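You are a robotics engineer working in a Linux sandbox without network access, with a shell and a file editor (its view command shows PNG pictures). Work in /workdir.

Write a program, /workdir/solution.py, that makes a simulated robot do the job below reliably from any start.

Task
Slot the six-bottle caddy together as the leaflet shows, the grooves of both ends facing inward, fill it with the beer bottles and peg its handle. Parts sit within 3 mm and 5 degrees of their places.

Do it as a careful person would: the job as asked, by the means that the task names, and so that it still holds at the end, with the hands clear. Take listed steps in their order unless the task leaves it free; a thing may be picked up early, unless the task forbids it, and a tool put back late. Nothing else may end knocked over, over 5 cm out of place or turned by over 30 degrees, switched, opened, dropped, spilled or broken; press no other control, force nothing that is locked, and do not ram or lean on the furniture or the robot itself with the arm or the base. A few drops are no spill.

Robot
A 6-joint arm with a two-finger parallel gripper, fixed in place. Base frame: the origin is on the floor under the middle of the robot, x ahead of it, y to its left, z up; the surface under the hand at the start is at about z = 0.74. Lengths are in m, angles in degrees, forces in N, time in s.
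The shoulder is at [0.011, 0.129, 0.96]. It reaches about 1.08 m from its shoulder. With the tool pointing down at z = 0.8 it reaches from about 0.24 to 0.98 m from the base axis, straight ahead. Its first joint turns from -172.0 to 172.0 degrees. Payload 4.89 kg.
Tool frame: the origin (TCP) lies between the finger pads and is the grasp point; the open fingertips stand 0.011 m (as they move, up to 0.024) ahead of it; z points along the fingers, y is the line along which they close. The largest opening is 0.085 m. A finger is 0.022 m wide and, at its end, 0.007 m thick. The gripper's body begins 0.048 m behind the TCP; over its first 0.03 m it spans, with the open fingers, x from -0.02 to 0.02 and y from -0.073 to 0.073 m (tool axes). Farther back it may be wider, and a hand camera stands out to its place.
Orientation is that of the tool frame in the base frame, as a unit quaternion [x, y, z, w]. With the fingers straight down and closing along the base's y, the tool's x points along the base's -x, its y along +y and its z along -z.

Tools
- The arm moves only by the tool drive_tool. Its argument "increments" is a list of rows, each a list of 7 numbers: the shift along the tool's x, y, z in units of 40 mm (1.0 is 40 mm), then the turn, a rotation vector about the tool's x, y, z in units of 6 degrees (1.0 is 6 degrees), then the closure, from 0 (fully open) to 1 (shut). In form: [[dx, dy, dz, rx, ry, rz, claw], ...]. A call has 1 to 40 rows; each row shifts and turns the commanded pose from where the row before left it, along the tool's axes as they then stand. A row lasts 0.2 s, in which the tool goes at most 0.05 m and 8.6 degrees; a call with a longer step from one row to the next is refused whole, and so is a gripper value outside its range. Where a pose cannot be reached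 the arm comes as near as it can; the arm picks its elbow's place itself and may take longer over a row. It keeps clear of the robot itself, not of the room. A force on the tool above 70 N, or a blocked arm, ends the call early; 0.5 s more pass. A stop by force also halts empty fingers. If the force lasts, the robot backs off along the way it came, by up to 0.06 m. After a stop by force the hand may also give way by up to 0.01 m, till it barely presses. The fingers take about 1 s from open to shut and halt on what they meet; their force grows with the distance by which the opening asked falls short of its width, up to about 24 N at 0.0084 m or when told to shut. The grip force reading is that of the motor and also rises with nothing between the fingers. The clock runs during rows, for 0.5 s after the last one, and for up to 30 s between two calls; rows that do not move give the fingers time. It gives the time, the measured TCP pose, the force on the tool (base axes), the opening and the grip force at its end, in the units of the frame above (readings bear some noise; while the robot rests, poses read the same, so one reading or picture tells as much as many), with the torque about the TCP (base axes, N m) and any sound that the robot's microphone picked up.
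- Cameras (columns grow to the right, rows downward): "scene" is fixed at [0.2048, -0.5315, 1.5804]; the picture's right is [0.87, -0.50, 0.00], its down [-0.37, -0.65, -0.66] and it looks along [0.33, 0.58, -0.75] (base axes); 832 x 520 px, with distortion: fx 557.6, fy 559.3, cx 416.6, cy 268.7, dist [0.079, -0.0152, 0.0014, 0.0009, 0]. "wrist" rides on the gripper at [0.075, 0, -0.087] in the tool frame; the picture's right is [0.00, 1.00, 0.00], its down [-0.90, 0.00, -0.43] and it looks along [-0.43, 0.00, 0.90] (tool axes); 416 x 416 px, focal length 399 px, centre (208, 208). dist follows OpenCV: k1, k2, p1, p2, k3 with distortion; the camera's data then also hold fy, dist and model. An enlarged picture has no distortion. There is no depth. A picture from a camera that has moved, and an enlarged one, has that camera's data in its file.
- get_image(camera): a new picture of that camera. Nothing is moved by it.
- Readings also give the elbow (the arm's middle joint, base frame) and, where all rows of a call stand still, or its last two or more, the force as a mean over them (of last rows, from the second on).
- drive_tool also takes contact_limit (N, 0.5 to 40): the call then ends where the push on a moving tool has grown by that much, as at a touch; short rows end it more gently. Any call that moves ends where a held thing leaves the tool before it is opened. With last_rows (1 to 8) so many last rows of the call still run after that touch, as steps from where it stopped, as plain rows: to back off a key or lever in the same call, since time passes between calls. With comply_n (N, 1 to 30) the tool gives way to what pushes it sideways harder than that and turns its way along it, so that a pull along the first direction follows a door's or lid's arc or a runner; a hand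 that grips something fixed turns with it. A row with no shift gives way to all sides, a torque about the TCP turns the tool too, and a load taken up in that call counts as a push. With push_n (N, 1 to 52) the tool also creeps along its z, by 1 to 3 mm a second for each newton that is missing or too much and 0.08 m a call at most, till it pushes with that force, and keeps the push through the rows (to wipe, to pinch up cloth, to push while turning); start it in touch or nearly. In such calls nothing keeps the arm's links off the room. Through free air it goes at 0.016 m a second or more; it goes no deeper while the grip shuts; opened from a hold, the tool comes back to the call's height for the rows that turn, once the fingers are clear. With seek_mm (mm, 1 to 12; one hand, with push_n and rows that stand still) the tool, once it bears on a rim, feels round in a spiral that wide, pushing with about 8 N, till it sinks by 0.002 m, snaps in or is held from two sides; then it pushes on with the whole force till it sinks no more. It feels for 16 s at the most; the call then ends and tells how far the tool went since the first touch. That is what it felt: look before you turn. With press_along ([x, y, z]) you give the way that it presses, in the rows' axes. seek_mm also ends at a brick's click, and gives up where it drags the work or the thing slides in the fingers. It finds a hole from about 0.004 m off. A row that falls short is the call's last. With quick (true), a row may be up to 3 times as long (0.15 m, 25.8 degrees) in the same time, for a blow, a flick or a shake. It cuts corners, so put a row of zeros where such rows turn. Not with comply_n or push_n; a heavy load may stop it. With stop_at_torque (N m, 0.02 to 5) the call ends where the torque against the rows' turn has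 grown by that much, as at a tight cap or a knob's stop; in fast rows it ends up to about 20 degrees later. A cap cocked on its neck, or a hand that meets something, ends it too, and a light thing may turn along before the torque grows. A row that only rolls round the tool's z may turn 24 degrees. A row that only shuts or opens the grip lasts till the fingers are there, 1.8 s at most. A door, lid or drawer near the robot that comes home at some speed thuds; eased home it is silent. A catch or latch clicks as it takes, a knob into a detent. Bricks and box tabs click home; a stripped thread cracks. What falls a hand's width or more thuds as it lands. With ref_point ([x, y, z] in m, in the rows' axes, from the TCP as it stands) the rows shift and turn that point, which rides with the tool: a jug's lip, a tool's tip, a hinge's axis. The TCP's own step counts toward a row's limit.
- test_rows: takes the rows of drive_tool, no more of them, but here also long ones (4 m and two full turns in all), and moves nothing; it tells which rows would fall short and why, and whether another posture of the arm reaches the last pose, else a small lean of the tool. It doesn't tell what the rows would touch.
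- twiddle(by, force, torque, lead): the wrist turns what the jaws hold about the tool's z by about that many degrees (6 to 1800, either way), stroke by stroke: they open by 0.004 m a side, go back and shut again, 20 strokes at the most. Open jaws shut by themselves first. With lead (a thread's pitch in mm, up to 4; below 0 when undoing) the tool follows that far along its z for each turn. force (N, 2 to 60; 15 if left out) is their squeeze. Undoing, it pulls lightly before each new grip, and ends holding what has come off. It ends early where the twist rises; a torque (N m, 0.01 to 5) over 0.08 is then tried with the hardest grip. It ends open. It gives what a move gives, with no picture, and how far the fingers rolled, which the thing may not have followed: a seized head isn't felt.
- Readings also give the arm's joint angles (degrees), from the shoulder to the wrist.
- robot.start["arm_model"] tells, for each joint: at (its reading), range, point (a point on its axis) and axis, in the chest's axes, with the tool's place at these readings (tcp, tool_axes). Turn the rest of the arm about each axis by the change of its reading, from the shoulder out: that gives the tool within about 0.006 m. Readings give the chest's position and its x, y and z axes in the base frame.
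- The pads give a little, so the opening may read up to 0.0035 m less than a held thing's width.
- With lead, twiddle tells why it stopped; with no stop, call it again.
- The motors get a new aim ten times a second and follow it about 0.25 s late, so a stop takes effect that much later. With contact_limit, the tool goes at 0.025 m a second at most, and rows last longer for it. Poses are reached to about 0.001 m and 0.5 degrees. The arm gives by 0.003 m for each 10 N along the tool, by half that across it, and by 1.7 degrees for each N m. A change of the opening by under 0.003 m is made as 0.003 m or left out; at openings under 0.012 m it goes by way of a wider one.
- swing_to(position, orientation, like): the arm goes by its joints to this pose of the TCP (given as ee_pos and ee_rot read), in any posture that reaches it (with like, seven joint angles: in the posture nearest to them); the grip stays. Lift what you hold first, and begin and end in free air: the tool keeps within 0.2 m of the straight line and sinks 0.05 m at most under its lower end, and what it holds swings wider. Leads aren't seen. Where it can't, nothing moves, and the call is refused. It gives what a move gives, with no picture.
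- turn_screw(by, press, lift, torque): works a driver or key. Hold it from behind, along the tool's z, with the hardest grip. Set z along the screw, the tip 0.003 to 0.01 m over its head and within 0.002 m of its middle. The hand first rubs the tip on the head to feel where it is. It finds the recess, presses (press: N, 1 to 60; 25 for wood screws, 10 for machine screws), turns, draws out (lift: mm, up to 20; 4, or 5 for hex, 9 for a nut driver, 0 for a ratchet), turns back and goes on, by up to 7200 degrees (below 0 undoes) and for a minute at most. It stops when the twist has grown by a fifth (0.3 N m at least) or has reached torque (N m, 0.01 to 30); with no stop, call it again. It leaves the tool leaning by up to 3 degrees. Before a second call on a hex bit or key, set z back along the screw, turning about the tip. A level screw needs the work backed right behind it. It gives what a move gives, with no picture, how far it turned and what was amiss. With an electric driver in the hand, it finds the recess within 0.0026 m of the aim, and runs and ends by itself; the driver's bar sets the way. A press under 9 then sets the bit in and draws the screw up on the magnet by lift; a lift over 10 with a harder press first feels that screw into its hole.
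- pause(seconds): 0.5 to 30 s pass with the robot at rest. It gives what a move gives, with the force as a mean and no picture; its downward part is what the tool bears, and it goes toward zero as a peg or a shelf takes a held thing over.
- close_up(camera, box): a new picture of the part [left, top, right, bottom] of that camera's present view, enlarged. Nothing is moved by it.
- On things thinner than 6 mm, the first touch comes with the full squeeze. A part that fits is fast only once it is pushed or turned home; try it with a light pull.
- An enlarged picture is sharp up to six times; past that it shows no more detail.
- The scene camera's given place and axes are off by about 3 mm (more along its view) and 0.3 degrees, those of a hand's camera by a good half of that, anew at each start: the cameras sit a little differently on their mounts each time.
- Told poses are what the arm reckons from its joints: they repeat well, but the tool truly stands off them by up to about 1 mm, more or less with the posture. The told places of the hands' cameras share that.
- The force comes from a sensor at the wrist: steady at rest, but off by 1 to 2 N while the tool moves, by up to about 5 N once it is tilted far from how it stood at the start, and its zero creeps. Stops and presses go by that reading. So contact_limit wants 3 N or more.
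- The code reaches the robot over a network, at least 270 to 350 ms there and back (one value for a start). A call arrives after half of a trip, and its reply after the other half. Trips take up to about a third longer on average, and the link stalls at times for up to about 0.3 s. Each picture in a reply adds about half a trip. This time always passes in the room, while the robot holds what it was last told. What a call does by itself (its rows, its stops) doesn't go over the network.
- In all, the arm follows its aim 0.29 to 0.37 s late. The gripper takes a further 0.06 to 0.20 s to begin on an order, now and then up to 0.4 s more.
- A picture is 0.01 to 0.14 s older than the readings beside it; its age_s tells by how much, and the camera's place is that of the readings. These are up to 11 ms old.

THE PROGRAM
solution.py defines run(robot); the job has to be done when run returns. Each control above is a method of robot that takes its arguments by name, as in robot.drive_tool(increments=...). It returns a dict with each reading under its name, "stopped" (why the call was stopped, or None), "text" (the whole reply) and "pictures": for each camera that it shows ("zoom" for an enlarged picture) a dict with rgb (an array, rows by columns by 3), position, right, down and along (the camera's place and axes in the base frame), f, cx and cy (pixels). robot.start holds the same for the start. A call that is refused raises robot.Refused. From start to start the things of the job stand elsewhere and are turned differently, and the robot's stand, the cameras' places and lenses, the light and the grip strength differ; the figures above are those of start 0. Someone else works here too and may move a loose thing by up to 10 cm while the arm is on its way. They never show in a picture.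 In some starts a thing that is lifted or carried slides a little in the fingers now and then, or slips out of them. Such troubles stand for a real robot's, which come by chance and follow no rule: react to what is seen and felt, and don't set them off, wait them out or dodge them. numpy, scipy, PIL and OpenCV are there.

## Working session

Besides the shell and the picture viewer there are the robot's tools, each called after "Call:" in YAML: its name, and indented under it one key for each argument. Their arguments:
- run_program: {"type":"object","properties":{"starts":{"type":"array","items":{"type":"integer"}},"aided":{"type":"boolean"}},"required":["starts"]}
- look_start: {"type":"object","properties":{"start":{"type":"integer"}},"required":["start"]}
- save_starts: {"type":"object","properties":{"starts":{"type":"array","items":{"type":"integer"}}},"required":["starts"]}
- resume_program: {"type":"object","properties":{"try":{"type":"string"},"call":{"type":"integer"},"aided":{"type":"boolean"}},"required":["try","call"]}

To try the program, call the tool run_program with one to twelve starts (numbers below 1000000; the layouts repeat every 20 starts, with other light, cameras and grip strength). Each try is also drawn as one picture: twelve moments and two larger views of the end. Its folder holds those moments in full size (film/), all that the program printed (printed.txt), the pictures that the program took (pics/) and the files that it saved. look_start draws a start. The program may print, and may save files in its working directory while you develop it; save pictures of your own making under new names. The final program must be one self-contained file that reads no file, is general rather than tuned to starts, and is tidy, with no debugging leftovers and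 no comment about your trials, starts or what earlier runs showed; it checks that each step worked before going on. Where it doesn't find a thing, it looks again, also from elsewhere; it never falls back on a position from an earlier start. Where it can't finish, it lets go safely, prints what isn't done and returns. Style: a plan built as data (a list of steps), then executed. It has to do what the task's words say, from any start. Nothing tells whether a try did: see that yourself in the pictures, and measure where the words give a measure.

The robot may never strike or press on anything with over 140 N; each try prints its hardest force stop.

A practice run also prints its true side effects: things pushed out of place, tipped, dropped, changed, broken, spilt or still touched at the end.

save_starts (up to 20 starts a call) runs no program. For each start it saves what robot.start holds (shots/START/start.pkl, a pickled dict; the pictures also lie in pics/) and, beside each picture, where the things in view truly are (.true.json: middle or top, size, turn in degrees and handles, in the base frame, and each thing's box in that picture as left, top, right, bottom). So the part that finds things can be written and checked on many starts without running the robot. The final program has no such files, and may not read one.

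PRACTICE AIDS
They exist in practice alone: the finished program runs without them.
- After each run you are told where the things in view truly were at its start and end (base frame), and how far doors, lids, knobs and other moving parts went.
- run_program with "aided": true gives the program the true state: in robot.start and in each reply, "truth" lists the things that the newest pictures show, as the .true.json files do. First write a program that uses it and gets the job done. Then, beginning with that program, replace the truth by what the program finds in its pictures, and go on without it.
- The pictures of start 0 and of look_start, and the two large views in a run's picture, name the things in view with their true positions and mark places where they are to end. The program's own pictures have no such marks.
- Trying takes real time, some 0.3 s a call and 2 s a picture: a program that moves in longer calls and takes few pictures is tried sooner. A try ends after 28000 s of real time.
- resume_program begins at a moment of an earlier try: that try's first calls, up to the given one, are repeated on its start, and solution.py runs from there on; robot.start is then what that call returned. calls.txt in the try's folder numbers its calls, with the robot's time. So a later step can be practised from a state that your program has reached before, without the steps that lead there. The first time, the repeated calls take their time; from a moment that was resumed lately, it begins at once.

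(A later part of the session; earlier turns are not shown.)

```bash
cd /workdir; awk '/^STEP 21/,/^END/' runs/056_start212/log.txt | grep -v '^   d' | cut -c1-215 | sed 's/\[[^]]*\] [0-9.]*s$//' | head -70
```

```text
STEP 21 peg call 830 real 1726 cpu 181
  choose [ 628.34 -192.78  788.79] grip [0] roll -3
  fit [832, 833] [-0.32 -0.08  0.04  0.    0.    0.03] sup [0.89 0.8 ] 
  fit [834] [ 1.2  -1.2   0.01  0.    0.    0.  ] sup [0.93] 
  fit [836] [ 0.35  0.14 -0.11  0.    0.    0.  ] sup [0.88] 
  fit [841, 842] [-0.72  0.38 -0.21  0.02  0.01  0.39] [ 0.08  0.06 -0.   -0.01  0.38 -0.04] [-0.02 -0.2  -0.01  0.07 -0.17  0.06] [ 0.07 -0.04 -0.05 -0.01 -0.    0.  ] sup [0.42 0.73 0.   0.71 0.87 0.81 0.71 0.64] 
  fit [841, 842] [-0.66 -0.2  -0.07  0.01 -0.    0.16] [ 0.07  0.03 -0.   -0.01  0.37 -0.04] [ 0.04 -0.19 -0.01  0.06 -0.21  0.11] [ 0.07 -0.04 -0.07 -0.01  0.01  0.  ] sup [0.44 0.75 0.   0.66 0.82 0.89 0.72 0.79] 
  rehold 841 show [-1.24  1.9   0.84]
  fit [841, 842] [-0.23  0.39  0.11  0.    0.02 -0.05] [ 0.02  0.03 -0.   -0.01 -0.01 -0.02] [ 0.03 -0.23 -0.01  0.09  0.05  0.08] [ 0.    0.02  0.01 -0.01 -0.09 -0.  ] sup [0.48 0.78 0.   0.79 0.83 0.87 0.73 0.75] 
  fit [841, 842] [ 0.01 -0.2   0.03  0.    0.01 -0.22] [ 0.03  0.01 -0.    0.    0.02 -0.04] [ 0.04 -0.19 -0.    0.06 -0.05  0.12] [-0.03 -0.05 -0.01 -0.01 -0.02 -0.  ] sup [0.41 0.76 0.   0.75 0.86 0.9  0.72 0.5 ] 
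  fit [844, 845] [ 0.11 -1.2   0.1  -0.02  0.   -0.01] [ 0.05  0.03 -0.   -0.01  0.44 -0.  ] [ 0.15 -0.02 -0.   -0.01  0.12  0.13] [ 0.37 -0.42 -0.02  0.   -0.02 -0.61] [ 0.05 -0.16  0.02 -0.01 -0.08  0.  ] sup [0.6
  fit [844, 845] [ 0.14 -1.32  0.16 -0.02  0.   -0.05] [ 0.06  0.04 -0.   -0.01  0.46 -0.02] [ 0.15 -0.   -0.   -0.01  0.11  0.14] [ 0.37 -0.44 -0.03  0.   -0.02 -0.64] [ 0.05 -0.16  0.01 -0.01 -0.07  0.  ] sup [0.7
  align 854 [-0.26 -0.28  0.17]
  feel [0] level 15.5 left 13.0 miss [-0.73 -0.55 12.97] felt [0. 0. 0. 0. 0. 0.]
  fit [857, 858] [-0.17 -0.38  0.17 -0.04  0.    0.02] [ 0.07  0.03 -0.   -0.01  0.52  0.01] [ 0.17  0.1   0.   -0.04  0.12  0.13] [-0.62  0.11 -0.04  0.   -0.01 -0.32] [ 0.    0.01  0.01  0.01 -0.08  0.  ] sup [0.7
  align 862 [ 0.3  -0.16  0.53]
  feel [0] level 15.5 left 12.9 miss [-0.09 -0.02 12.93] felt [0.33 0.14 0.   0.   0.   0.11]
  fit [865, 866] [-0.13 -0.22  0.25 -0.04  0.    0.07] [ 0.08  0.03  0.   -0.01  0.49  0.01] [ 0.17  0.19  0.   -0.06  0.17  0.14] [ 0.16  0.02 -0.03  0.   -0.01 -0.14] [ 0.02  0.01 -0.    0.03 -0.03 -0.  ] sup [0.7
  fit [865, 866] [-0.16 -0.22  0.24 -0.04  0.01  0.07] [ 0.1   0.04 -0.   -0.01  0.55 -0.  ] [ 0.17  0.19  0.   -0.06  0.18  0.14] [ 0.09 -0.   -0.04  0.   -0.01 -0.14] [ 0.02  0.01 -0.01  0.03 -0.03 -0.  ] sup [0.7
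  align 873 [0.17 0.14 0.49]
  feel [0] level 15.5 left 12.4 miss [ 0.43  0.25 12.4 ] felt [-0.39  0.49 -0.    0.    0.   -0.04]
  fit [877, 878] [ 0.01  0.36  0.24 -0.04 -0.01  0.05] [ 0.06  0.02  0.   -0.    0.39  0.01] [ 0.14  0.17  0.   -0.06  0.14  0.12] [ 0.19  0.1  -0.04 -0.    0.01  0.26] [-0.18  0.11  0.03  0.01 -0.06 -0.  ] sup [0.7
  align 880 [ 0.16 -0.23 -0.4 ]
  feel [0] level 15.5 left 12.4 miss [ 0.4  -0.26 12.41] felt [-0.01 -0.51 -0.    0.    0.   -0.55]
  fit [884, 885] [-0.06 -0.06  0.2  -0.01 -0.    0.02] [ 0.05  0.02 -0.   -0.    0.37  0.01] [ 0.09  0.04 -0.   -0.01 -0.14  0.09] [ 0.25 -0.21 -0.02 -0.   -0.   -0.04] [-0.3   0.1   0.04  0.03 -0.06 -0.  ] sup [0.7
  align 886 [-0.16 -0.26  0.34]
  feel [0] level 15.5 left 12.5 miss [ 0.08 -0.3  12.55] felt [-0.81 -0.08  0.    0.    0.   -0.37]
  fit [890, 891] [ 0.08  0.59  0.1  -0.01  0.   -0.  ] [ 0.08  0.02  0.   -0.    0.48 -0.01] [ 0.18  0.05 -0.   -0.02  0.21  0.12] [ 0.46  0.19  0.01  0.   -0.   -0.05] [-0.47  0.07  0.07  0.01 -0.03 -0.  ] sup [0.7
  align 895 [ 0.03 -0.   -0.29]
  feel [0] level 15.5 left 12.7 miss [ 0.29  0.11 12.73] felt [ 0.32  0.37 -0.    0.    0.   -0.03]
  fit [899, 900] [-0.06 -0.66  0.33 -0.05  0.01  0.02] [ 0.07  0.02  0.   -0.    0.47 -0.01] [ 0.15  0.18  0.   -0.07  0.05  0.12] [-0.41 -0.15 -0.03 -0.   -0.    0.16] [-0.25  0.19  0.06  0.   -0.06 -0.  ] sup [0.7
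  fit [899, 900] [-0.06 -0.65  0.33 -0.04  0.01  0.01] [ 0.1   0.03  0.   -0.01  0.53 -0.01] [ 0.16  0.18  0.   -0.06  0.05  0.11] [-0.43 -0.21 -0.03 -0.   -0.    0.19] [-0.27  0.17  0.05  0.   -0.05 -0.  ] sup [0.7
  align 902 [-0.12  0.05 -0.4 ]
  feel [0] level 15.5 left 12.4 miss [ 0.15  0.06 12.41] felt [-0.6   0.84  0.    0.    0.   -0.36]
  fit [906, 907] [-0.1   0.29  0.11 -0.01  0.01 -0.01] [ 0.04  0.02 -0.   -0.    0.37  0.01] [ 0.09  0.   -0.   -0.01  0.11  0.06] [-0.26  0.03 -0.03 -0.   -0.    0.09] [-0.59  0.11  0.12  0.   -0.04 -0.  ] sup [0.7
  align 910 [ 0.05 -0.14 -0.89]
  feel [0] level 15.5 left 12.6 miss [ 0.28 -0.3  12.62] felt [ 1.19 -0.74  0.    0.    0.   -0.29]
  fit [914, 915] [ 0.32 -0.19  0.38 -0.03  0.01 -0.11] [ 0.09  0.02  0.   -0.01  0.53 -0.  ] [ 0.14  0.11  0.   -0.04  0.06  0.12] [ 0.07 -0.02 -0.03 -0.   -0.01 -0.18] [-0.59 -0.15  0.11  0.03 -0.01  0.  ] sup [0.7
  align 918 [-0.03 -0.2   0.16]
  feel [0] level 15.5 left 12.3 miss [ 0.3  -0.14 12.27] felt [ 0.67  0.95  0.    0.    0.   -0.36]
TROUBLE 921 Trouble('the peg does not go in')
  fit [926, 927] [-0.31 -0.12  0.35 -0.03  0.01 -0.15] [ 0.06  0.04 -0.   -0.01  0.57 -0.03] [ 0.02 -0.03 -0.01  0.02 -0.02  0.09] [-0.34 -0.26  0.07  0.02 -0.    0.  ] sup [0.74 0.78 0.   0.69 0.88 0.84 0.62 0.31] 
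  fit [926, 927] [-0.29 -0.12  0.34 -0.03  0.01 -0.15] [ 0.07  0.04 -0.   -0.01  0.58 -0.03] [ 0.01 -0.04 -0.01  0.02 -0.02  0.09] [-0.48 -0.11  0.08 -0.01  0.02  0.  ] sup [0.74 0.78 0.   0.67 0.88 0.84 0.67 0.38] 
  SLID 926 show [-0.6  -0.47  6.58]
  fit [926, 927] [-0.03 -0.02  0.41 -0.03  0.02 -0.02] [ 0.05  0.04 -0.   -0.01  0.08 -0.03] [-0.02 -0.03 -0.    0.01 -0.01  0.05] [-0.    0.01  0.01  0.01 -0.08  0.  ] sup [0.74 0.8  0.   0.64 0.89 0.83 0.71 0.75] 
  fit [926, 927] [-0.04 -0.02  0.41 -0.03  0.02 -0.02] [ 0.05  0.04 -0.   -0.01  0.07 -0.03] [-0.02 -0.03 -0.    0.01 -0.01  0.06] [-0.    0.01  0.    0.01 -0.07  0.  ] sup [0.75 0.79 0.   0.68 0.9  0.84 0.71 0.69] 
  fit [929, 930] [ 0.45  1.26  0.09 -0.    0.01  0.38] [ 0.08  0.03 -0.   -0.01  0.46 -0.  ] [ 0.09 -0.02 -0.   -0.01  0.17  0.07] [-0.38 -0.18 -0.01  0.   -0.    0.  ] [ 0.02  0.07 -0.02  0.02 -0.06 -0.  ] sup [0.7
  fit [929, 930] [ 0.44  1.25  0.08 -0.    0.01  0.37] [ 0.08  0.04 -0.   -0.01  0.45 -0.01] [ 0.09 -0.02 -0.   -0.01  0.17  0.07] [-0.39 -0.2  -0.01  0.   -0.    0.01] [ 0.03  0.07 -0.02  0.02 -0.07 -0.  ] sup [0.7
  align 932 [0.17 0.02 0.22]
  feel [] level 15.5 left 5.6 miss [ 0.24 -0.18  5.62] felt [0. 0. 0. 0. 0. 0.]
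  advance 0.0 -> -2.3
  fit [938, 939] [-0.24  0.42 -0.52  0.02 -0.02  0.02] [ 0.07  0.04 -0.   -0.    0.26 -0.02] [ 0.14 -0.02 -0.01  0.01  0.21  0.09] [-0.91  0.22 -0.05 -0.    0.    0.  ] sup [0.64 0.8  0.   0.81 0.93 0.71 0.92 0.57] 
  fit [938, 939] [-0.23  0.41 -0.51  0.02 -0.02  0.05] [ 0.08  0.04 -0.   -0.01  0.29 -0.02] [ 0.13 -0.02 -0.01  0.    0.2   0.07] [-0.83  0.26 -0.05 -0.    0.    0.  ] sup [0.64 0.79 0.   0.77 0.92 0.71 0.92 0.65] 
  placed [-0.62  0.51 -0.05 -0.    0.    0.  ] floor [702.46  37.26 757.96   0.    -0.03 -79.55]
END call 939 real 1930 cpu 209
```

```bash
cd /workdir; ls; ls runs | tail -40; wc -l src/*.py; cat dev/final.sh; cat dev/build.sh
```

```text
__pycache__
dev
final_054.py
pics
runs
shots
solution.py
src
src_030
src_031
src_034
src_035
src_036
src_045
src_049
src_051
src_053
src_054
src_056
src_old1
src_v1
start0
view
054_start175
054_start176
054_start177
054_start178
054_start179
054_start180
054_start181
054_start182
054_start183
054_start184
054_start185
054_start186
055_start187
055_start188
055_start189
055_start190
055_start191
055_start192
055_start193
055_start194
055_start195
055_start196
055_start197
055_start198
056_start199
056_start200
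056_start201
056_start202
056_start203
056_start204
056_start209
056_start211
056_start212
056_start215
056_start216
056_start217
   73 src/a_geometry.py
  211 src/b_shapes.py
  331 src/c_vision.py
  165 src/d_arm.py
  107 src/e_room.py
  121 src/f_parts.py
  380 src/g1_site.py
  523 src/g2_job.py
   60 src/h_plan.py
 1971 total
#!/bin/bash
cd /workdir; cat src/[a-h]*.py | grep -v '^ *log(' | python3 -c "import sys; print(sys.stdin.read().rstrip())" > solution.py
python3 -m py_compile solution.py
#!/bin/bash
# usage: build.sh [last step] [run folder, step to resume]
cd /workdir; cat src/[a-h]*.py dev/debug.py $EXTRA > solution.py
echo "LAST=${1:-99}" >> solution.py
if [ -n "$2" ]; then echo "RESUME=('$2',$3)" >> solution.py; grep -E "^(STEP $3 |END)" runs/$2/log.txt | head -1; else echo "RESUME=None" >> solution.py; fi
python3 -m py_compile solution.py
```

```bash
cd /workdir; cat src/g2_job.py
```

```text
# ---------------------------------------------------------------- fitting a part

DOWNWARD, FORWARD = np.array([0.0, 0.0, -1.0]), np.array([1.0, 0.0, 0.0])
STANDOFF, LEAD_IN, HOVER, FREE = 45.0, 17.0, 5.0, np.inf
AFLOAT = pose(z=1.1)  # lifts the handle from the bottom of the holes to their middle
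ARM_GIVE = 0.3        # in mm for each N along the tool


class Guesses:
    """Where an opening may truly be, as shifts and turns of the seat, narrowed down by tries that missed."""

    def __init__(self, tips, way, play):
        rng = np.random.default_rng(0)
        scatter = rng.normal(size=(600, 4)) * rng.choice([0.45, 0.9], size=(600, 1))
        scatter[0] = 0
        scale = np.where(np.isfinite(play), np.clip(np.array(play) / 0.55, 1, 3), 0)
        self.tips, self.play = tips, play
        self.offsets = np.column_stack([scatter[:, :3] * scale, scatter[:, 3:] * 0.2 * way])
        self.places = np.array([apply(motion(v), tips) for v in self.offsets])
        self.weights = np.ones(len(scatter))

    def fits(self, place, tips=slice(None)):
        return np.all(np.abs(self.places - place)[:, tips] < self.play, axis=(1, 2))

    def best(self):
        if np.all(self.weights == 1):
            return np.eye(4)
        return motion(self.offsets[np.argmax([self.weights @ self.fits(place) for place in self.places])])

    def missed(self, T, blamed):
        place = apply(T, self.tips)
        self.weights = self.weights * np.where(self.fits(place), 0.2, np.where(self.fits(place, blamed), 0.4, 0.99))


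class Fitting:
    """Brings the held part along a straight way to its seat on a base; left is how far it still has to go."""

    def __init__(self, site, base, seat, way, start=None):
        self.site, self.arm, self.base, self.seat, self.way = site, site.arm, base, seat, way
        self.part, self.felt = site.load[0], np.eye(4)
        self.start = self.left() if start is None else start

    def goal(self, left=0.0):
        return along(self.base.pose @ self.seat @ self.felt, *(-self.way * left))

    def direction(self):
        return self.goal()[:3, :3] @ self.way

    def miss(self, left=0.0):
        """Where each leading corner of the part is from its place, in the seat's axes."""
        tips = self.part.kind.tips
        return apply(inverse(self.goal(left)) @ self.arm.pose @ self.site.load[1], tips) - tips

    def left(self):
        return -self.miss().mean(0) @ self.way

    def sight(self):
        self.site.sight(self.site.floor, *([] if self.base is self.site.floor else [(self.base, AT_REST)]))

    def back_out(self, left):
        if self.left() < left - 1:
            self.site.shift(self.direction() * (self.left() - left), 3)

    def align(self, left, play):
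        """Brings the part in line with its seat, that far short of it.

        The arm leaves out small steps and lands a little off its aim, anew each time. So each
        correction goes by way of a larger step, and later ones only nudge the aim.
        """
        arm, tips, shifts, turns = self.arm, self.part.kind.tips, 0, 0
        for attempt in range(12):
            allowed = np.clip(0.35 * np.array(play), 0.18, 1.0) * (1.3 + 0.1 * attempt)
            miss, place = self.miss(left), arm.pose @ self.site.load[1]
            tilt = vector(inverse(self.goal()) @ place)[3:]
            twisted = np.abs(tilt).max() > 0.45 or np.any(np.abs(miss - miss.mean(0)) > 0.8 * allowed)
            if not twisted and np.all(np.abs(miss) <= allowed):
                return
            turns += twisted
            change = -np.r_[miss.mean(0) / (1 + shifts), tilt * twisted / np.clip(turns, 1, 3)]
            shifts = min(shifts + 1, 2) if np.linalg.norm(miss.mean(0)) < 2 else 0
            pivot = self.goal()
            pivot[:3, 3] = apply(place, tips).mean(0)
            detour = np.r_[1.3 * (self.way == 0) - 2 * self.way, self.way * twisted]
            tool, aside = (about_frame(pivot, change + extra) @ arm.pose for extra in (0, detour))
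            self.site.check(arm.drive(between(arm.pose, aside, 4, 1.5) + [aside, tool, tool]))
            if twisted:
                arm.look(apply(place, tips))

    def feel(self, level, give):
        """Steps past an edge that is met that far from the seat; gives the corners that bear on it, if any."""
        arm, direction = self.arm, self.direction()
        force, torque = arm.force, arm.torque
        marks = np.arange(level - 3, max(level - 10 - give, 0), -1.5 if give else -6)
        for step in -np.diff([self.left(), *marks]):
            self.site.shift(direction * step, 5)
            twist = (arm.torque - torque) @ arm.pose[:3, 1] * (len(self.part.kind.tips) > 1)
            if (force - arm.force) @ direction > 2.5 or abs(twist) > 0.1:
                levers = apply(self.part.pose, self.part.kind.tips) - arm.pose[:3, 3]
                blamed = np.flatnonzero(np.cross(direction, levers) @ arm.pose[:3, 1] * twist > 0)
                return list(blamed if len(blamed) else range(len(levers)))
        return []

    def slide_in(self, level):
        """Slides the part round on the edge that it bears on; tells whether it sank past it."""
        way = self.direction() @ self.arm.pose[:3, :3]
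        self.site.check(self.arm.drive([self.arm.pose] * 2, push_n=8, seek_mm=3, press_along=[*map(float, way)]))
        log('  seek', self.left(), self.miss(), self.arm.reply['text'][:500])
        return self.left() < level / 3

    def thread(self, level, play, give=0, sliding=False):
        """Gets the part past an edge that it meets that far from its seat and that leaves it this play.

        The edge may give way by so much; on a flat one the part can be slid about.
        """
        guesses = Guesses(self.part.kind.tips, self.way, play)
        if self.left() > level + LEAD_IN + 3:
            self.advance(level + HOVER, slack=12)
            if self.left() > level + HOVER + 2.5:
                lower = shifted(self.part.pose, self.direction() * (self.left() - level))
                self.site.gripped = inverse(self.arm.pose) @ lower
                self.site.shift(self.direction() * -HOVER, 3)
        for _ in range(9):
            self.sight()
            self.felt = guesses.best()
            self.align(level + HOVER, play)
            tried = inverse(self.base.pose @ self.seat) @ self.part.pose
            blamed = self.feel(level, give)
            if not blamed or sliding and self.slide_in(level):
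                return
            guesses.missed(tried, blamed)
            self.back_out(level + HOVER)
        raise Trouble(f"the {self.part.kind.name} does not go in")

    def advance(self, left, past=0.0, limit=4.0, slack=3.0):
        """Moves the part straight on till it is that far from its seat, or up to past farther till it meets something.

        After a touch it goes on as long as it gets farther with a light push; it may end short by the slack.
        """
        before, force = np.inf, self.arm.force
        while left + 2.5 < self.left() < before - 1.5 or past and before == np.inf:
            start, before, slow = self.arm.pose, self.left(), max(left, 3)
            marks = np.r_[np.linspace(before, slow, int(max(before - slow, 0) / 4) + 2)[1:],
                          np.arange(slow - 1.5, left - past - 0.1, -1.5)]
            path = [shifted(start, self.direction() * (before - mark)) for mark in marks if mark < before]
            self.site.check(self.arm.drive(path, contact_limit=limit))
            if (force - self.arm.force) @ self.direction() > limit:
                break
        if self.left() > left + slack:
            raise Trouble(f"the {self.part.kind.name} caught on its way")
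        if past and self.left() < left - past + 1.5:
            raise Trouble(f"the {self.part.kind.name} did not meet its seat")


def withdrawn(T, way, left):
    """The pose from which a part still has that far to go to T: straight down, or along its own way."""
    return shifted(T, -left * (way if way is DOWNWARD else T[:3, :3] @ way))


def centred(hold, planned):
    """The hold once the pads have centred the part and turned it parallel to them."""
    change = vector(hold @ inverse(planned))
    return motion(change * [1, 0, 1, 0, 1, 0]) @ planned


class Job(Site):
    """The kinds of step that the plan is made of."""

    fitting, showings, idle_force, handle_slack = None, 0, None, 1.0

    def stances(self, part, poses, grip, way, lefts, clearance=0.8):
        """Those poses of a part at which the hand fits, and along the way that leads to them; the roomiest first."""
        kind, found = part.kind, []
        for T in poses:
            tools = [withdrawn(T, way, left) @ grip for left in np.linspace(*lefts, 6)]
            coming = [along(tools[0], z=-share * STANDOFF) for share in (0, 0.5, 1)]
            if self.load or all(map(handy, tools + coming)):
                gap = min(self.room.gaps(coming, kind.opening(grip), but=[part], most=8).min(),
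                          self.room.gaps(tools, kind.width(grip), but=[part], most=8).min())
                if gap > clearance:
                    found.append((abs(roll(tools[0])) / 60 - gap, T))
        return [T for _, T in sorted(found, key=first)]

    def choose(self, parts, grips, seats, way, lefts):
        """One of the parts, put in the pose to think of it in, and a grip for which every move is possible."""
        kind = parts[0].kind
        for clearance, grip, part in product((0.8, -1), grips, parts):
            starts = self.stances(part, kind.turned(part.pose), grip, DOWNWARD, (0, kind.lift), clearance)[:2]
            ends = self.stances(part, seats, grip, way, lefts, clearance)[:2] if starts else ()
            for start, end in product(starts, ends):
                out = [T @ grip for T in kind.way_out(start)]
                if self.room.gaps(out, kind.width(grip), but=[part]).min() > clearance and self.room.route(
                        out[-1], withdrawn(end, way, lefts[1]) @ grip, kind.width(grip), (part, inverse(grip))):
                    part.pose = start
                    return part, grip
        raise Awkward(f"no way to bring the {kind.name} to its place", parts[0])

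    def take(self, part, grip, sigmas=FLAT):
        """Looks at the part from close by and shuts the fingers on it."""
        arm, kind = self.arm, part.kind

        def look():
            fit = fit_pose([arm.look()], kind.shape, part.pose, sigmas, self.room.bodies(part, *self.trays))
            if fit.support() < 0.5:
                raise Missing(f"the {kind.name} is not where it was", part)
            part.pose = fit.pose

        if abs(arm.width - kind.opening(grip)) > 3:
            arm.grip(kind.opening(grip))
        self.go(along(part.pose @ grip, z=-STANDOFF))
        if part.base in self.trays:
            self.sight(part.base)
        look()
        if arm.move(part.pose @ grip, 5, contact_limit=6) and arm.move(part.pose @ grip, 3, contact_limit=6):
            raise Missing(f"the fingers met something at the {kind.name}", part)
        look()
        self.idle_force = arm.force
        arm.grip(0)
        if abs(arm.width - kind.width(grip)) > 3.5:
            part.misses += (part.pose,)
            raise Missing(f"the fingers missed the {kind.name}", part)
        self.gripped = centred(inverse(arm.pose) @ part.pose, inverse(grip))
        self.load, self.showings = (part, self.gripped), 0

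    def pick(self, part, grip):
        """Takes a part and draws it out of its tray."""
        self.take(part, grip)
        part.base = None
        tool = inverse(self.gripped)
        self.check(self.arm.drive([T @ tool for T in part.kind.way_out(self.arm.pose @ self.gripped)]))

    def let_go(self):
        (part, hold), self.load, self.fitting, self.backdrop = self.load, None, None, None
        self.arm.grip(part.kind.opening(inverse(hold)))
        self.arm.move(along(self.arm.pose, z=-STANDOFF), 8)

    def show(self, hover):
        """Holds the part up over that tool pose, turned broadside to the scene camera, and measures the hold.

        A picture of that place without the part, the backdrop, later tells the part's edges from all others.
        Each further showing of one hold is from another side.
        """
        (part, hold), eye = self.load, np.array(self.arm.scene["position"]) * 1000
        caddy = np.concatenate([apply(thing.pose, thing.shape.skin) for thing in (self.floor, *self.built())])
        rise = max(caddy[:, 2].max() + 20 - apply(hover @ hold, part.shape.skin)[:, 2].min(), 10)
        tool = raised(hover, hover[2, 3] + rise)
        middle = pose(*apply(tool @ hold, part.shape.skin).mean(0))
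        poses = {turn: about_frame(middle, [0, 0, 0, 0, 0, turn]) @ tool for turn in range(-80, 81, 20)}
        if not self.backdrop:
            sweep = [apply(T @ hold, part.shape.skin) for T in (hover, *poses.values())]
            self.backdrop = self.arm.look_from_afar(np.concatenate([caddy, *sweep]))

        def worth(turn):
            T = poses[turn]
            seen = 1 - hidden(apply(T @ hold, part.shape.skin), eye, robot_bodies(T, self.arm.width), 0).mean()
            facing = abs(T[:3, 1] @ unit((eye - middle[:3, 3]) * [1, 1, 0]))
            return seen * min(facing, 0.75) - abs(turn) / 600

        turns = sorted(poses, key=worth, reverse=True)[self.showings % 3:]
        self.showings += 1
        if next(self.tour((poses[turn] for turn in turns), 5), None) is not None:
            self.sight(self.floor, broadside=True)

    def bring(self, kind, base, seats, way, lefts):
        """Takes a part, unless one is held, and brings it to where its way into one of the seats begins."""
        if not self.load:
            parts = sorted(self.spare(kind), key=lambda part: (part.base is not None, -np.hypot(*part.pose[:2, 3])))
            self.pick(*self.choose(parts, kind.grips, [base.pose @ seat for seat in seats], way, lefts))
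        part, hold = self.load
        ends = self.stances(part, [base.pose @ seat for seat in seats], inverse(hold), way, lefts, -6)
        if not ends:
            raise Trouble(f"no room for the hand at the place of the {kind.name}")
        fitting = Fitting(self, base, inverse(base.pose) @ ends[0], way, lefts[1])
        self.show(fitting.goal(fitting.start) @ inverse(hold))
        self.go(fitting.goal(fitting.start) @ inverse(self.load[1]))
        self.fitting = fitting
        return fitting

    def lower(self, kind, base, seats, gates):
        """Lowers a part of that kind to one of the seats, past the gates: (distance from the seat, play) pairs."""
        fitting = self.bring(kind, base, seats, DOWNWARD, (0, gates[0][0] + LEAD_IN))
        for gate in gates:
            fitting.thread(*gate)
        fitting.advance(0, 8, kind.push, kind.slack)
        part, seat = fitting.part, base.pose @ fitting.seat
        self.let_go()
        part.pose = seat @ pose(*np.clip((inverse(seat) @ part.pose)[:2, 3], -1, 1))
        part.base, part.seat = self.floor, inverse(self.floor.pose) @ seat
        self.make_sure(part)

    def make_sure(self, part):
        """Checks that a part that was let go sits in its place."""
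        seen = self.sight(self.floor, (part, AT_REST))[0] > (0.62 if part.kind is PEGS else 0.4)
        if not seen and (finding := self.examine(part, [part.pose], (AT_REST, AT_REST)))[0] > 0.5:
            seen, part.pose = True, finding[1]
        miss = vector(inverse(self.floor.pose @ part.seat) @ part.pose)
        log('  placed', miss, 'floor', vector(self.floor.pose))
        good = seen and np.linalg.norm(miss[:3]) < 3 and np.linalg.norm(miss[3:]) < 5
        part.base = self.floor if good else None
        if not good:
            text = f"the {part.kind.name} does not sit in its place"
            raise Trouble(text) if seen else Missing(text, part)

    def place(self, kind, seat, gates):
        self.lower(kind, self.floor, kind.turned(seat), gates)

    def holes(self, T):
        """Where the holes of both ends are along a handle at T, the rear one first."""
        return np.sort([apply(inverse(T) @ end.pose, [0, 0, HOLE_Z])[0] for end in self.built(ENDS)])

    def start_handle(self, gate):
        """Pushes the handle through one end until it balances there; the end leans along with it."""
        seats = HANDLES.turned(pose(z=HOLE_Z + HANDLE_HEIGHT / 2) @ AFLOAT)
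        fitting = self.bring(HANDLES, self.floor, seats, FORWARD, (END_X, gate[0] + LEAD_IN))
        fitting.thread(*gate)
        fitting.advance(END_X, limit=5)
        self.ends_lean = True
        for _ in range(4):
            fitting.sight()
            short = self.holes(fitting.part.pose)[0]
            if short < 1.5:
                break
            self.shift(fitting.direction() * short, 3, contact_limit=4)
        self.let_go()
        fitting.part.base, fitting.part.seat = self.floor, fitting.seat @ inverse(AFLOAT)

    def find_handle(self, handle):
        """Measures the ends and the handle from several sides; in one end alone it may tip and move with that."""
        seat = self.floor.pose @ handle.seat
        ahead = (inverse(seat) @ handle.pose)[0, 3]
        level, hole, tips = along(seat, ahead), along(seat, -END_X, 0, -HANDLE_HEIGHT / 2), ahead < END_X - HANDLE_HALF
        views = self.all_round(np.concatenate([apply(T, HANDLE.skin) for T in (level, seat)]), 380, 3)
        self.lean(self.built(ENDS), views)
        spans, sigmas = (22, 1, 0, 0, 9 * tips, 1), (2, 0.7, 1, 0.5, tips, 1)
        fit = likeliest(views, HANDLE, level, spans, sigmas, self.room.bodies(handle), hole)
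        log('  handle', [v.n for v in views], vector(inverse(seat) @ fit.pose), fit.agreed / (fit.shown + 3), self.holes(seat) - about(END_X))
        if fit.support() < 0.4:
            raise Missing("the handle is not where it was", self.floor)
        handle.pose = shifted(fit.pose, UP * (hole - fit.pose @ inverse(level) @ hole)[2, 3])

    def retake(self, handle):
        """Takes the handle between the ends."""
        seat = self.floor.pose @ handle.seat
        for grip in SECOND_HOLDS:
            if self.stances(handle, [seat], grip, FORWARD, (0, END_X)) and \
                    self.stances(handle, [handle.pose], grip, DOWNWARD, (0, 0)):
                self.go(along(handle.pose @ grip, z=-STANDOFF))
                self.sight(self.floor)
                return self.take(handle, grip, (0, 0.5, 0.1, 0, 0.1, 0.5))
        raise Trouble("no room for the hand on the handle")

    def straighten(self, fitting):
        """Stands the ends upright, which lean along with the handle and stay so on the slats that they shift.

        The handle bears on the end that leans more and draws it back, and then lifts off both.
        Its height goes by feel, since ends that it presses on can't right themselves.
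        """
        for _ in range(5):
            leans = self.holes(fitting.goal()) - about(END_X)
            log('  holes', leans, fitting.miss())
            pressure = (self.arm.force - self.idle_force)[2]
            fitting.felt = along(fitting.felt, z=fitting.miss()[0, 2] + ARM_GIVE * pressure)
            fitting.align(0, (1.2, 2, 2))
            if np.abs(leans).max() < 2:
                return
            k, home = np.abs(leans).argmax(), self.arm.pose
            side, ahead = 2 * k - 1, fitting.direction() * leans[k]
            bearing = about_frame(along(fitting.goal(), x=-side * END_X), [0, 0, 0, 0, 0.9 * side, 0]) @ home
            path = between(home, shifted(home, ahead), 4) + [shifted(bearing, ahead)] * 2
            path += between(path[-1], bearing, 3) + [bearing]
            self.check(self.arm.drive(path + [shifted(home, UP * z) for z in np.repeat([0, 1.2, 2.4, 0], 3)]))
            fitting.sight()

    def finish_handle(self, gate):
        """Pushes the handle on through the other end and centres it; each further try is judged less strictly."""
        handle, = self.built(HANDLES)
        self.find_handle(handle)
        self.retake(handle)
        fitting = self.fitting = Fitting(self, self.floor, handle.seat @ AFLOAT, FORWARD)
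        if fitting.left() > 5:
            fitting.sight()
            if fitting.left() > gate[0] - 12:
                fitting.align(fitting.left(), (FREE, 1.5, 1.5))
                fitting.thread(*gate)
            fitting.advance(0, limit=5)
            fitting.sight()
        self.straighten(Fitting(self, self.floor, handle.seat, FORWARD))
        self.let_go()
        self.find_handle(handle)
        self.sight(self.floor, (handle, (2, 0.5, 0.3, 0.2, 0.2, 0.2)))
        seat = self.floor.pose @ handle.seat
        log('  holes', self.holes(seat) - about(END_X), vector(inverse(seat) @ handle.pose))
        miss, leans = (inverse(seat) @ handle.pose)[:3, 3], self.holes(seat) - about(END_X)
        if max(abs(miss[0]), np.linalg.norm(miss) / 1.4, np.abs(leans).max() / 2) > self.handle_slack:
            self.handle_slack = min(self.handle_slack + 0.25, 2.1)
            raise Trouble("the handle and the ends do not sit in their places")

    def peg(self, outward, gate):
        """Sets a peg in the handle's hole at the far or the near end."""
        handle, = self.built(HANDLES)
        side = np.sign(handle.pose[:3, 0] @ self.floor.pose[:3, 0]) * outward
        seats = [pose(side * PEG_X, 0, 28, 90 * (1 + side) + yaw) for yaw in range(-75, 76, 25)]
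        self.lower(PEGS, handle, seats, [gate])

    def perches(self, part):
        """Poses in which a lying part is easy to take: a peg on its tray's free middle, a board across two caps."""
        kind = part.kind
        if kind is PEGS:
            middle = apply(part.home[0].pose, [-1, 80, 7.5])
            return [T for yaw in (0, 40, -40, 80, -80) for T in kind.turned(pose(*middle, yaw) @ LYING @ pose(z=20))]
        (_, thickness, height), caps = kind.widths, [bottle.pose[:3, 3] for bottle in self.spare(BOTTLES)]
        span, turns = (130, (0,)) if kind.shape is SLAT else (110, (0, -15, 15))
        pairs = [pose(*(a + b) / 2, np.degrees(np.arctan2(*(b - a)[1::-1])) + turn)
                 for a, b, turn in product(caps, caps, turns) if 60 < np.linalg.norm(b - a) < span]
        poses = [along(pair, 28 * (kind.shape is SLAT), -height / 2, thickness / 2) @ ON_FACE for pair in pairs]
        return [T for grip in kind.grips for T in self.stances(part, poses, grip, DOWNWARD, (0, kind.lift), 2)]

    def perch(self, part):
        """Moves a part that lies awkwardly to a perch; tells whether a side hold on it was possible."""
        kind, rests = part.kind, self.perches(part) if part.kind.side_holds and part.pose[2, 2] < 0.5 else ()
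        try:
            self.pick(*self.choose([part], kind.side_holds, rests, DOWNWARD, (0, LEAD_IN)))
        except Awkward:
            return False
        hold = self.load[1]
        for rest in self.stances(part, rests, inverse(hold), DOWNWARD, (0, LEAD_IN), -6)[:1]:
            self.go(shifted(rest, UP * LEAD_IN) @ inverse(hold))
        self.shift(DOWNWARD * (LEAD_IN - 1), 2, contact_limit=4)
        self.let_go()
        return True

    def drag(self, board):
        """Draws a lying board away from what crowds it, under the shut fingers; tells whether it did."""
        points, across = apply(board.pose, board.shape.skin), board.pose[:3, 2]
        if ON_FACE is not board.kind.fallen[0] or abs(across[2]) > 0.2:
            return False
        gaps = {way: self.room.gap(points + way * across + 17 * UP, board) - abs(way) / 10 for way in range(-25, 26, 5)}
        way = max(gaps, key=gaps.get)
        if gaps[way] < gaps[0] + 3:
            return False
        top = np.r_[points.mean(0)[:2], points[:, 2].max() + fingertip(0) + 10] + 4 * np.sign(way) * across
        self.arm.grip(0)
        for _ in self.tour((tool_pose(top, heading(board.pose) + turn) for turn in (90, -90)), 0):
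            self.shift(DOWNWARD * 14, 2, contact_limit=4)
            self.shift(way * across, 3, push_n=6)
            self.shift(UP * STANDOFF)
            board.pose = shifted(board.pose, way * across * [1, 1, 0])
            return True
        return False

    def make_room(self, part):
        """Stands the short dividers aside, on which the long one may have fallen; tells whether it moved any.

        They are pushed askew and hard to see then, so wide fingers take them by their outer ends.
        """
        arm, (tray, _) = self.arm, part.home
        shorts = [thing for thing in self.members(tray) if thing.kind is SHORT and part.kind is LONG]
        for short in shorts:
            holds = grips(np.sign(short.home[1][1, 3]) * 47, 12, (0,), (0, 180))
            tool = min((tray.pose @ short.home[1] @ hold for hold in holds), key=lambda T: abs(roll(T)))
            arm.grip(36)
            self.go(along(tool, z=-STANDOFF))
            if not arm.move(tool, 5, contact_limit=4):
                arm.grip(0)
            if abs(arm.width - SHORT.widths[1]) < 3.5:
                self.load, short.base = (short, inverse(tool) @ tray.pose @ short.home[1]), None
                self.shift(UP * 20, 4)
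                self.shift(tray.pose[:3, 0] * 105)
                self.shift(DOWNWARD * 20, 2, contact_limit=4)
                self.let_go()
            else:
                self.recover(None)
        return not all(short.base for short in shorts)

    def regain(self, part):
        while not self.find_part(part):
            if not self.make_room(part):
                raise Lost(f"the {part.kind.name} was not found where it can be taken")

    def ease(self, part):
        """Brings a part that lies awkwardly to where it can be taken, or else doubts that it lies there."""
        if self.drag(part):
            self.regain(part)
        if not self.perch(part):
            if not self.make_room(part):
                part.misses += (part.pose,)
            self.regain(part)

    def recover(self, trouble):
        """Gets clear, back along the way in, and looks for what went missing."""
        arm, fitting, self.fitting = self.arm, self.fitting, None
        if self.load and self.load[0].base is self.floor:
            if fitting and fitting.left() < fitting.start - 4:
                self.shift(fitting.direction() * -3, 3)
                self.shift(fitting.direction() * (fitting.left() - fitting.start), 3, contact_limit=5)
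            self.let_go()
        elif self.load and fitting:
            fitting.back_out(fitting.start)
        elif not self.load:
            arm.grip(max(arm.width + 12, 30) if arm.asked == 0 else arm.asked)
            if self.room.gaps([arm.pose], arm.width)[0] < 10:
                arm.move(along(arm.pose, z=-STANDOFF), 5, contact_limit=10)
        if isinstance(trouble, Missing) and trouble.thing is self.floor:
            before = self.floor.pose
            self.find_group(self.floor)
            self.least_support -= 0.1 * (travel(FLOOR, before, self.floor.pose) < 8)
        elif isinstance(trouble, Missing) and trouble.thing.base is not self.floor:
            self.regain(trouble.thing)
        elif isinstance(trouble, Awkward):
            self.ease(trouble.thing)

    def withdraw(self):
        """Sets down what is still held, where it came from if the hand gets there, and takes the hand clear."""
        if self.load and self.load[0].base is None:
            part, hold = self.load
            tray, seat = part.home
            homes = (along(T, z=part.kind.lift + 10) @ inverse(hold) for T in part.kind.turned(tray.pose @ seat))
            next(self.tour(homes, 0), None)
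            self.shift(DOWNWARD * (apply(part.pose, part.shape.skin)[:, 2].min() - TABLE_Z + 3), 2, contact_limit=4)
        if self.load:
            self.let_go()
        self.park()
```

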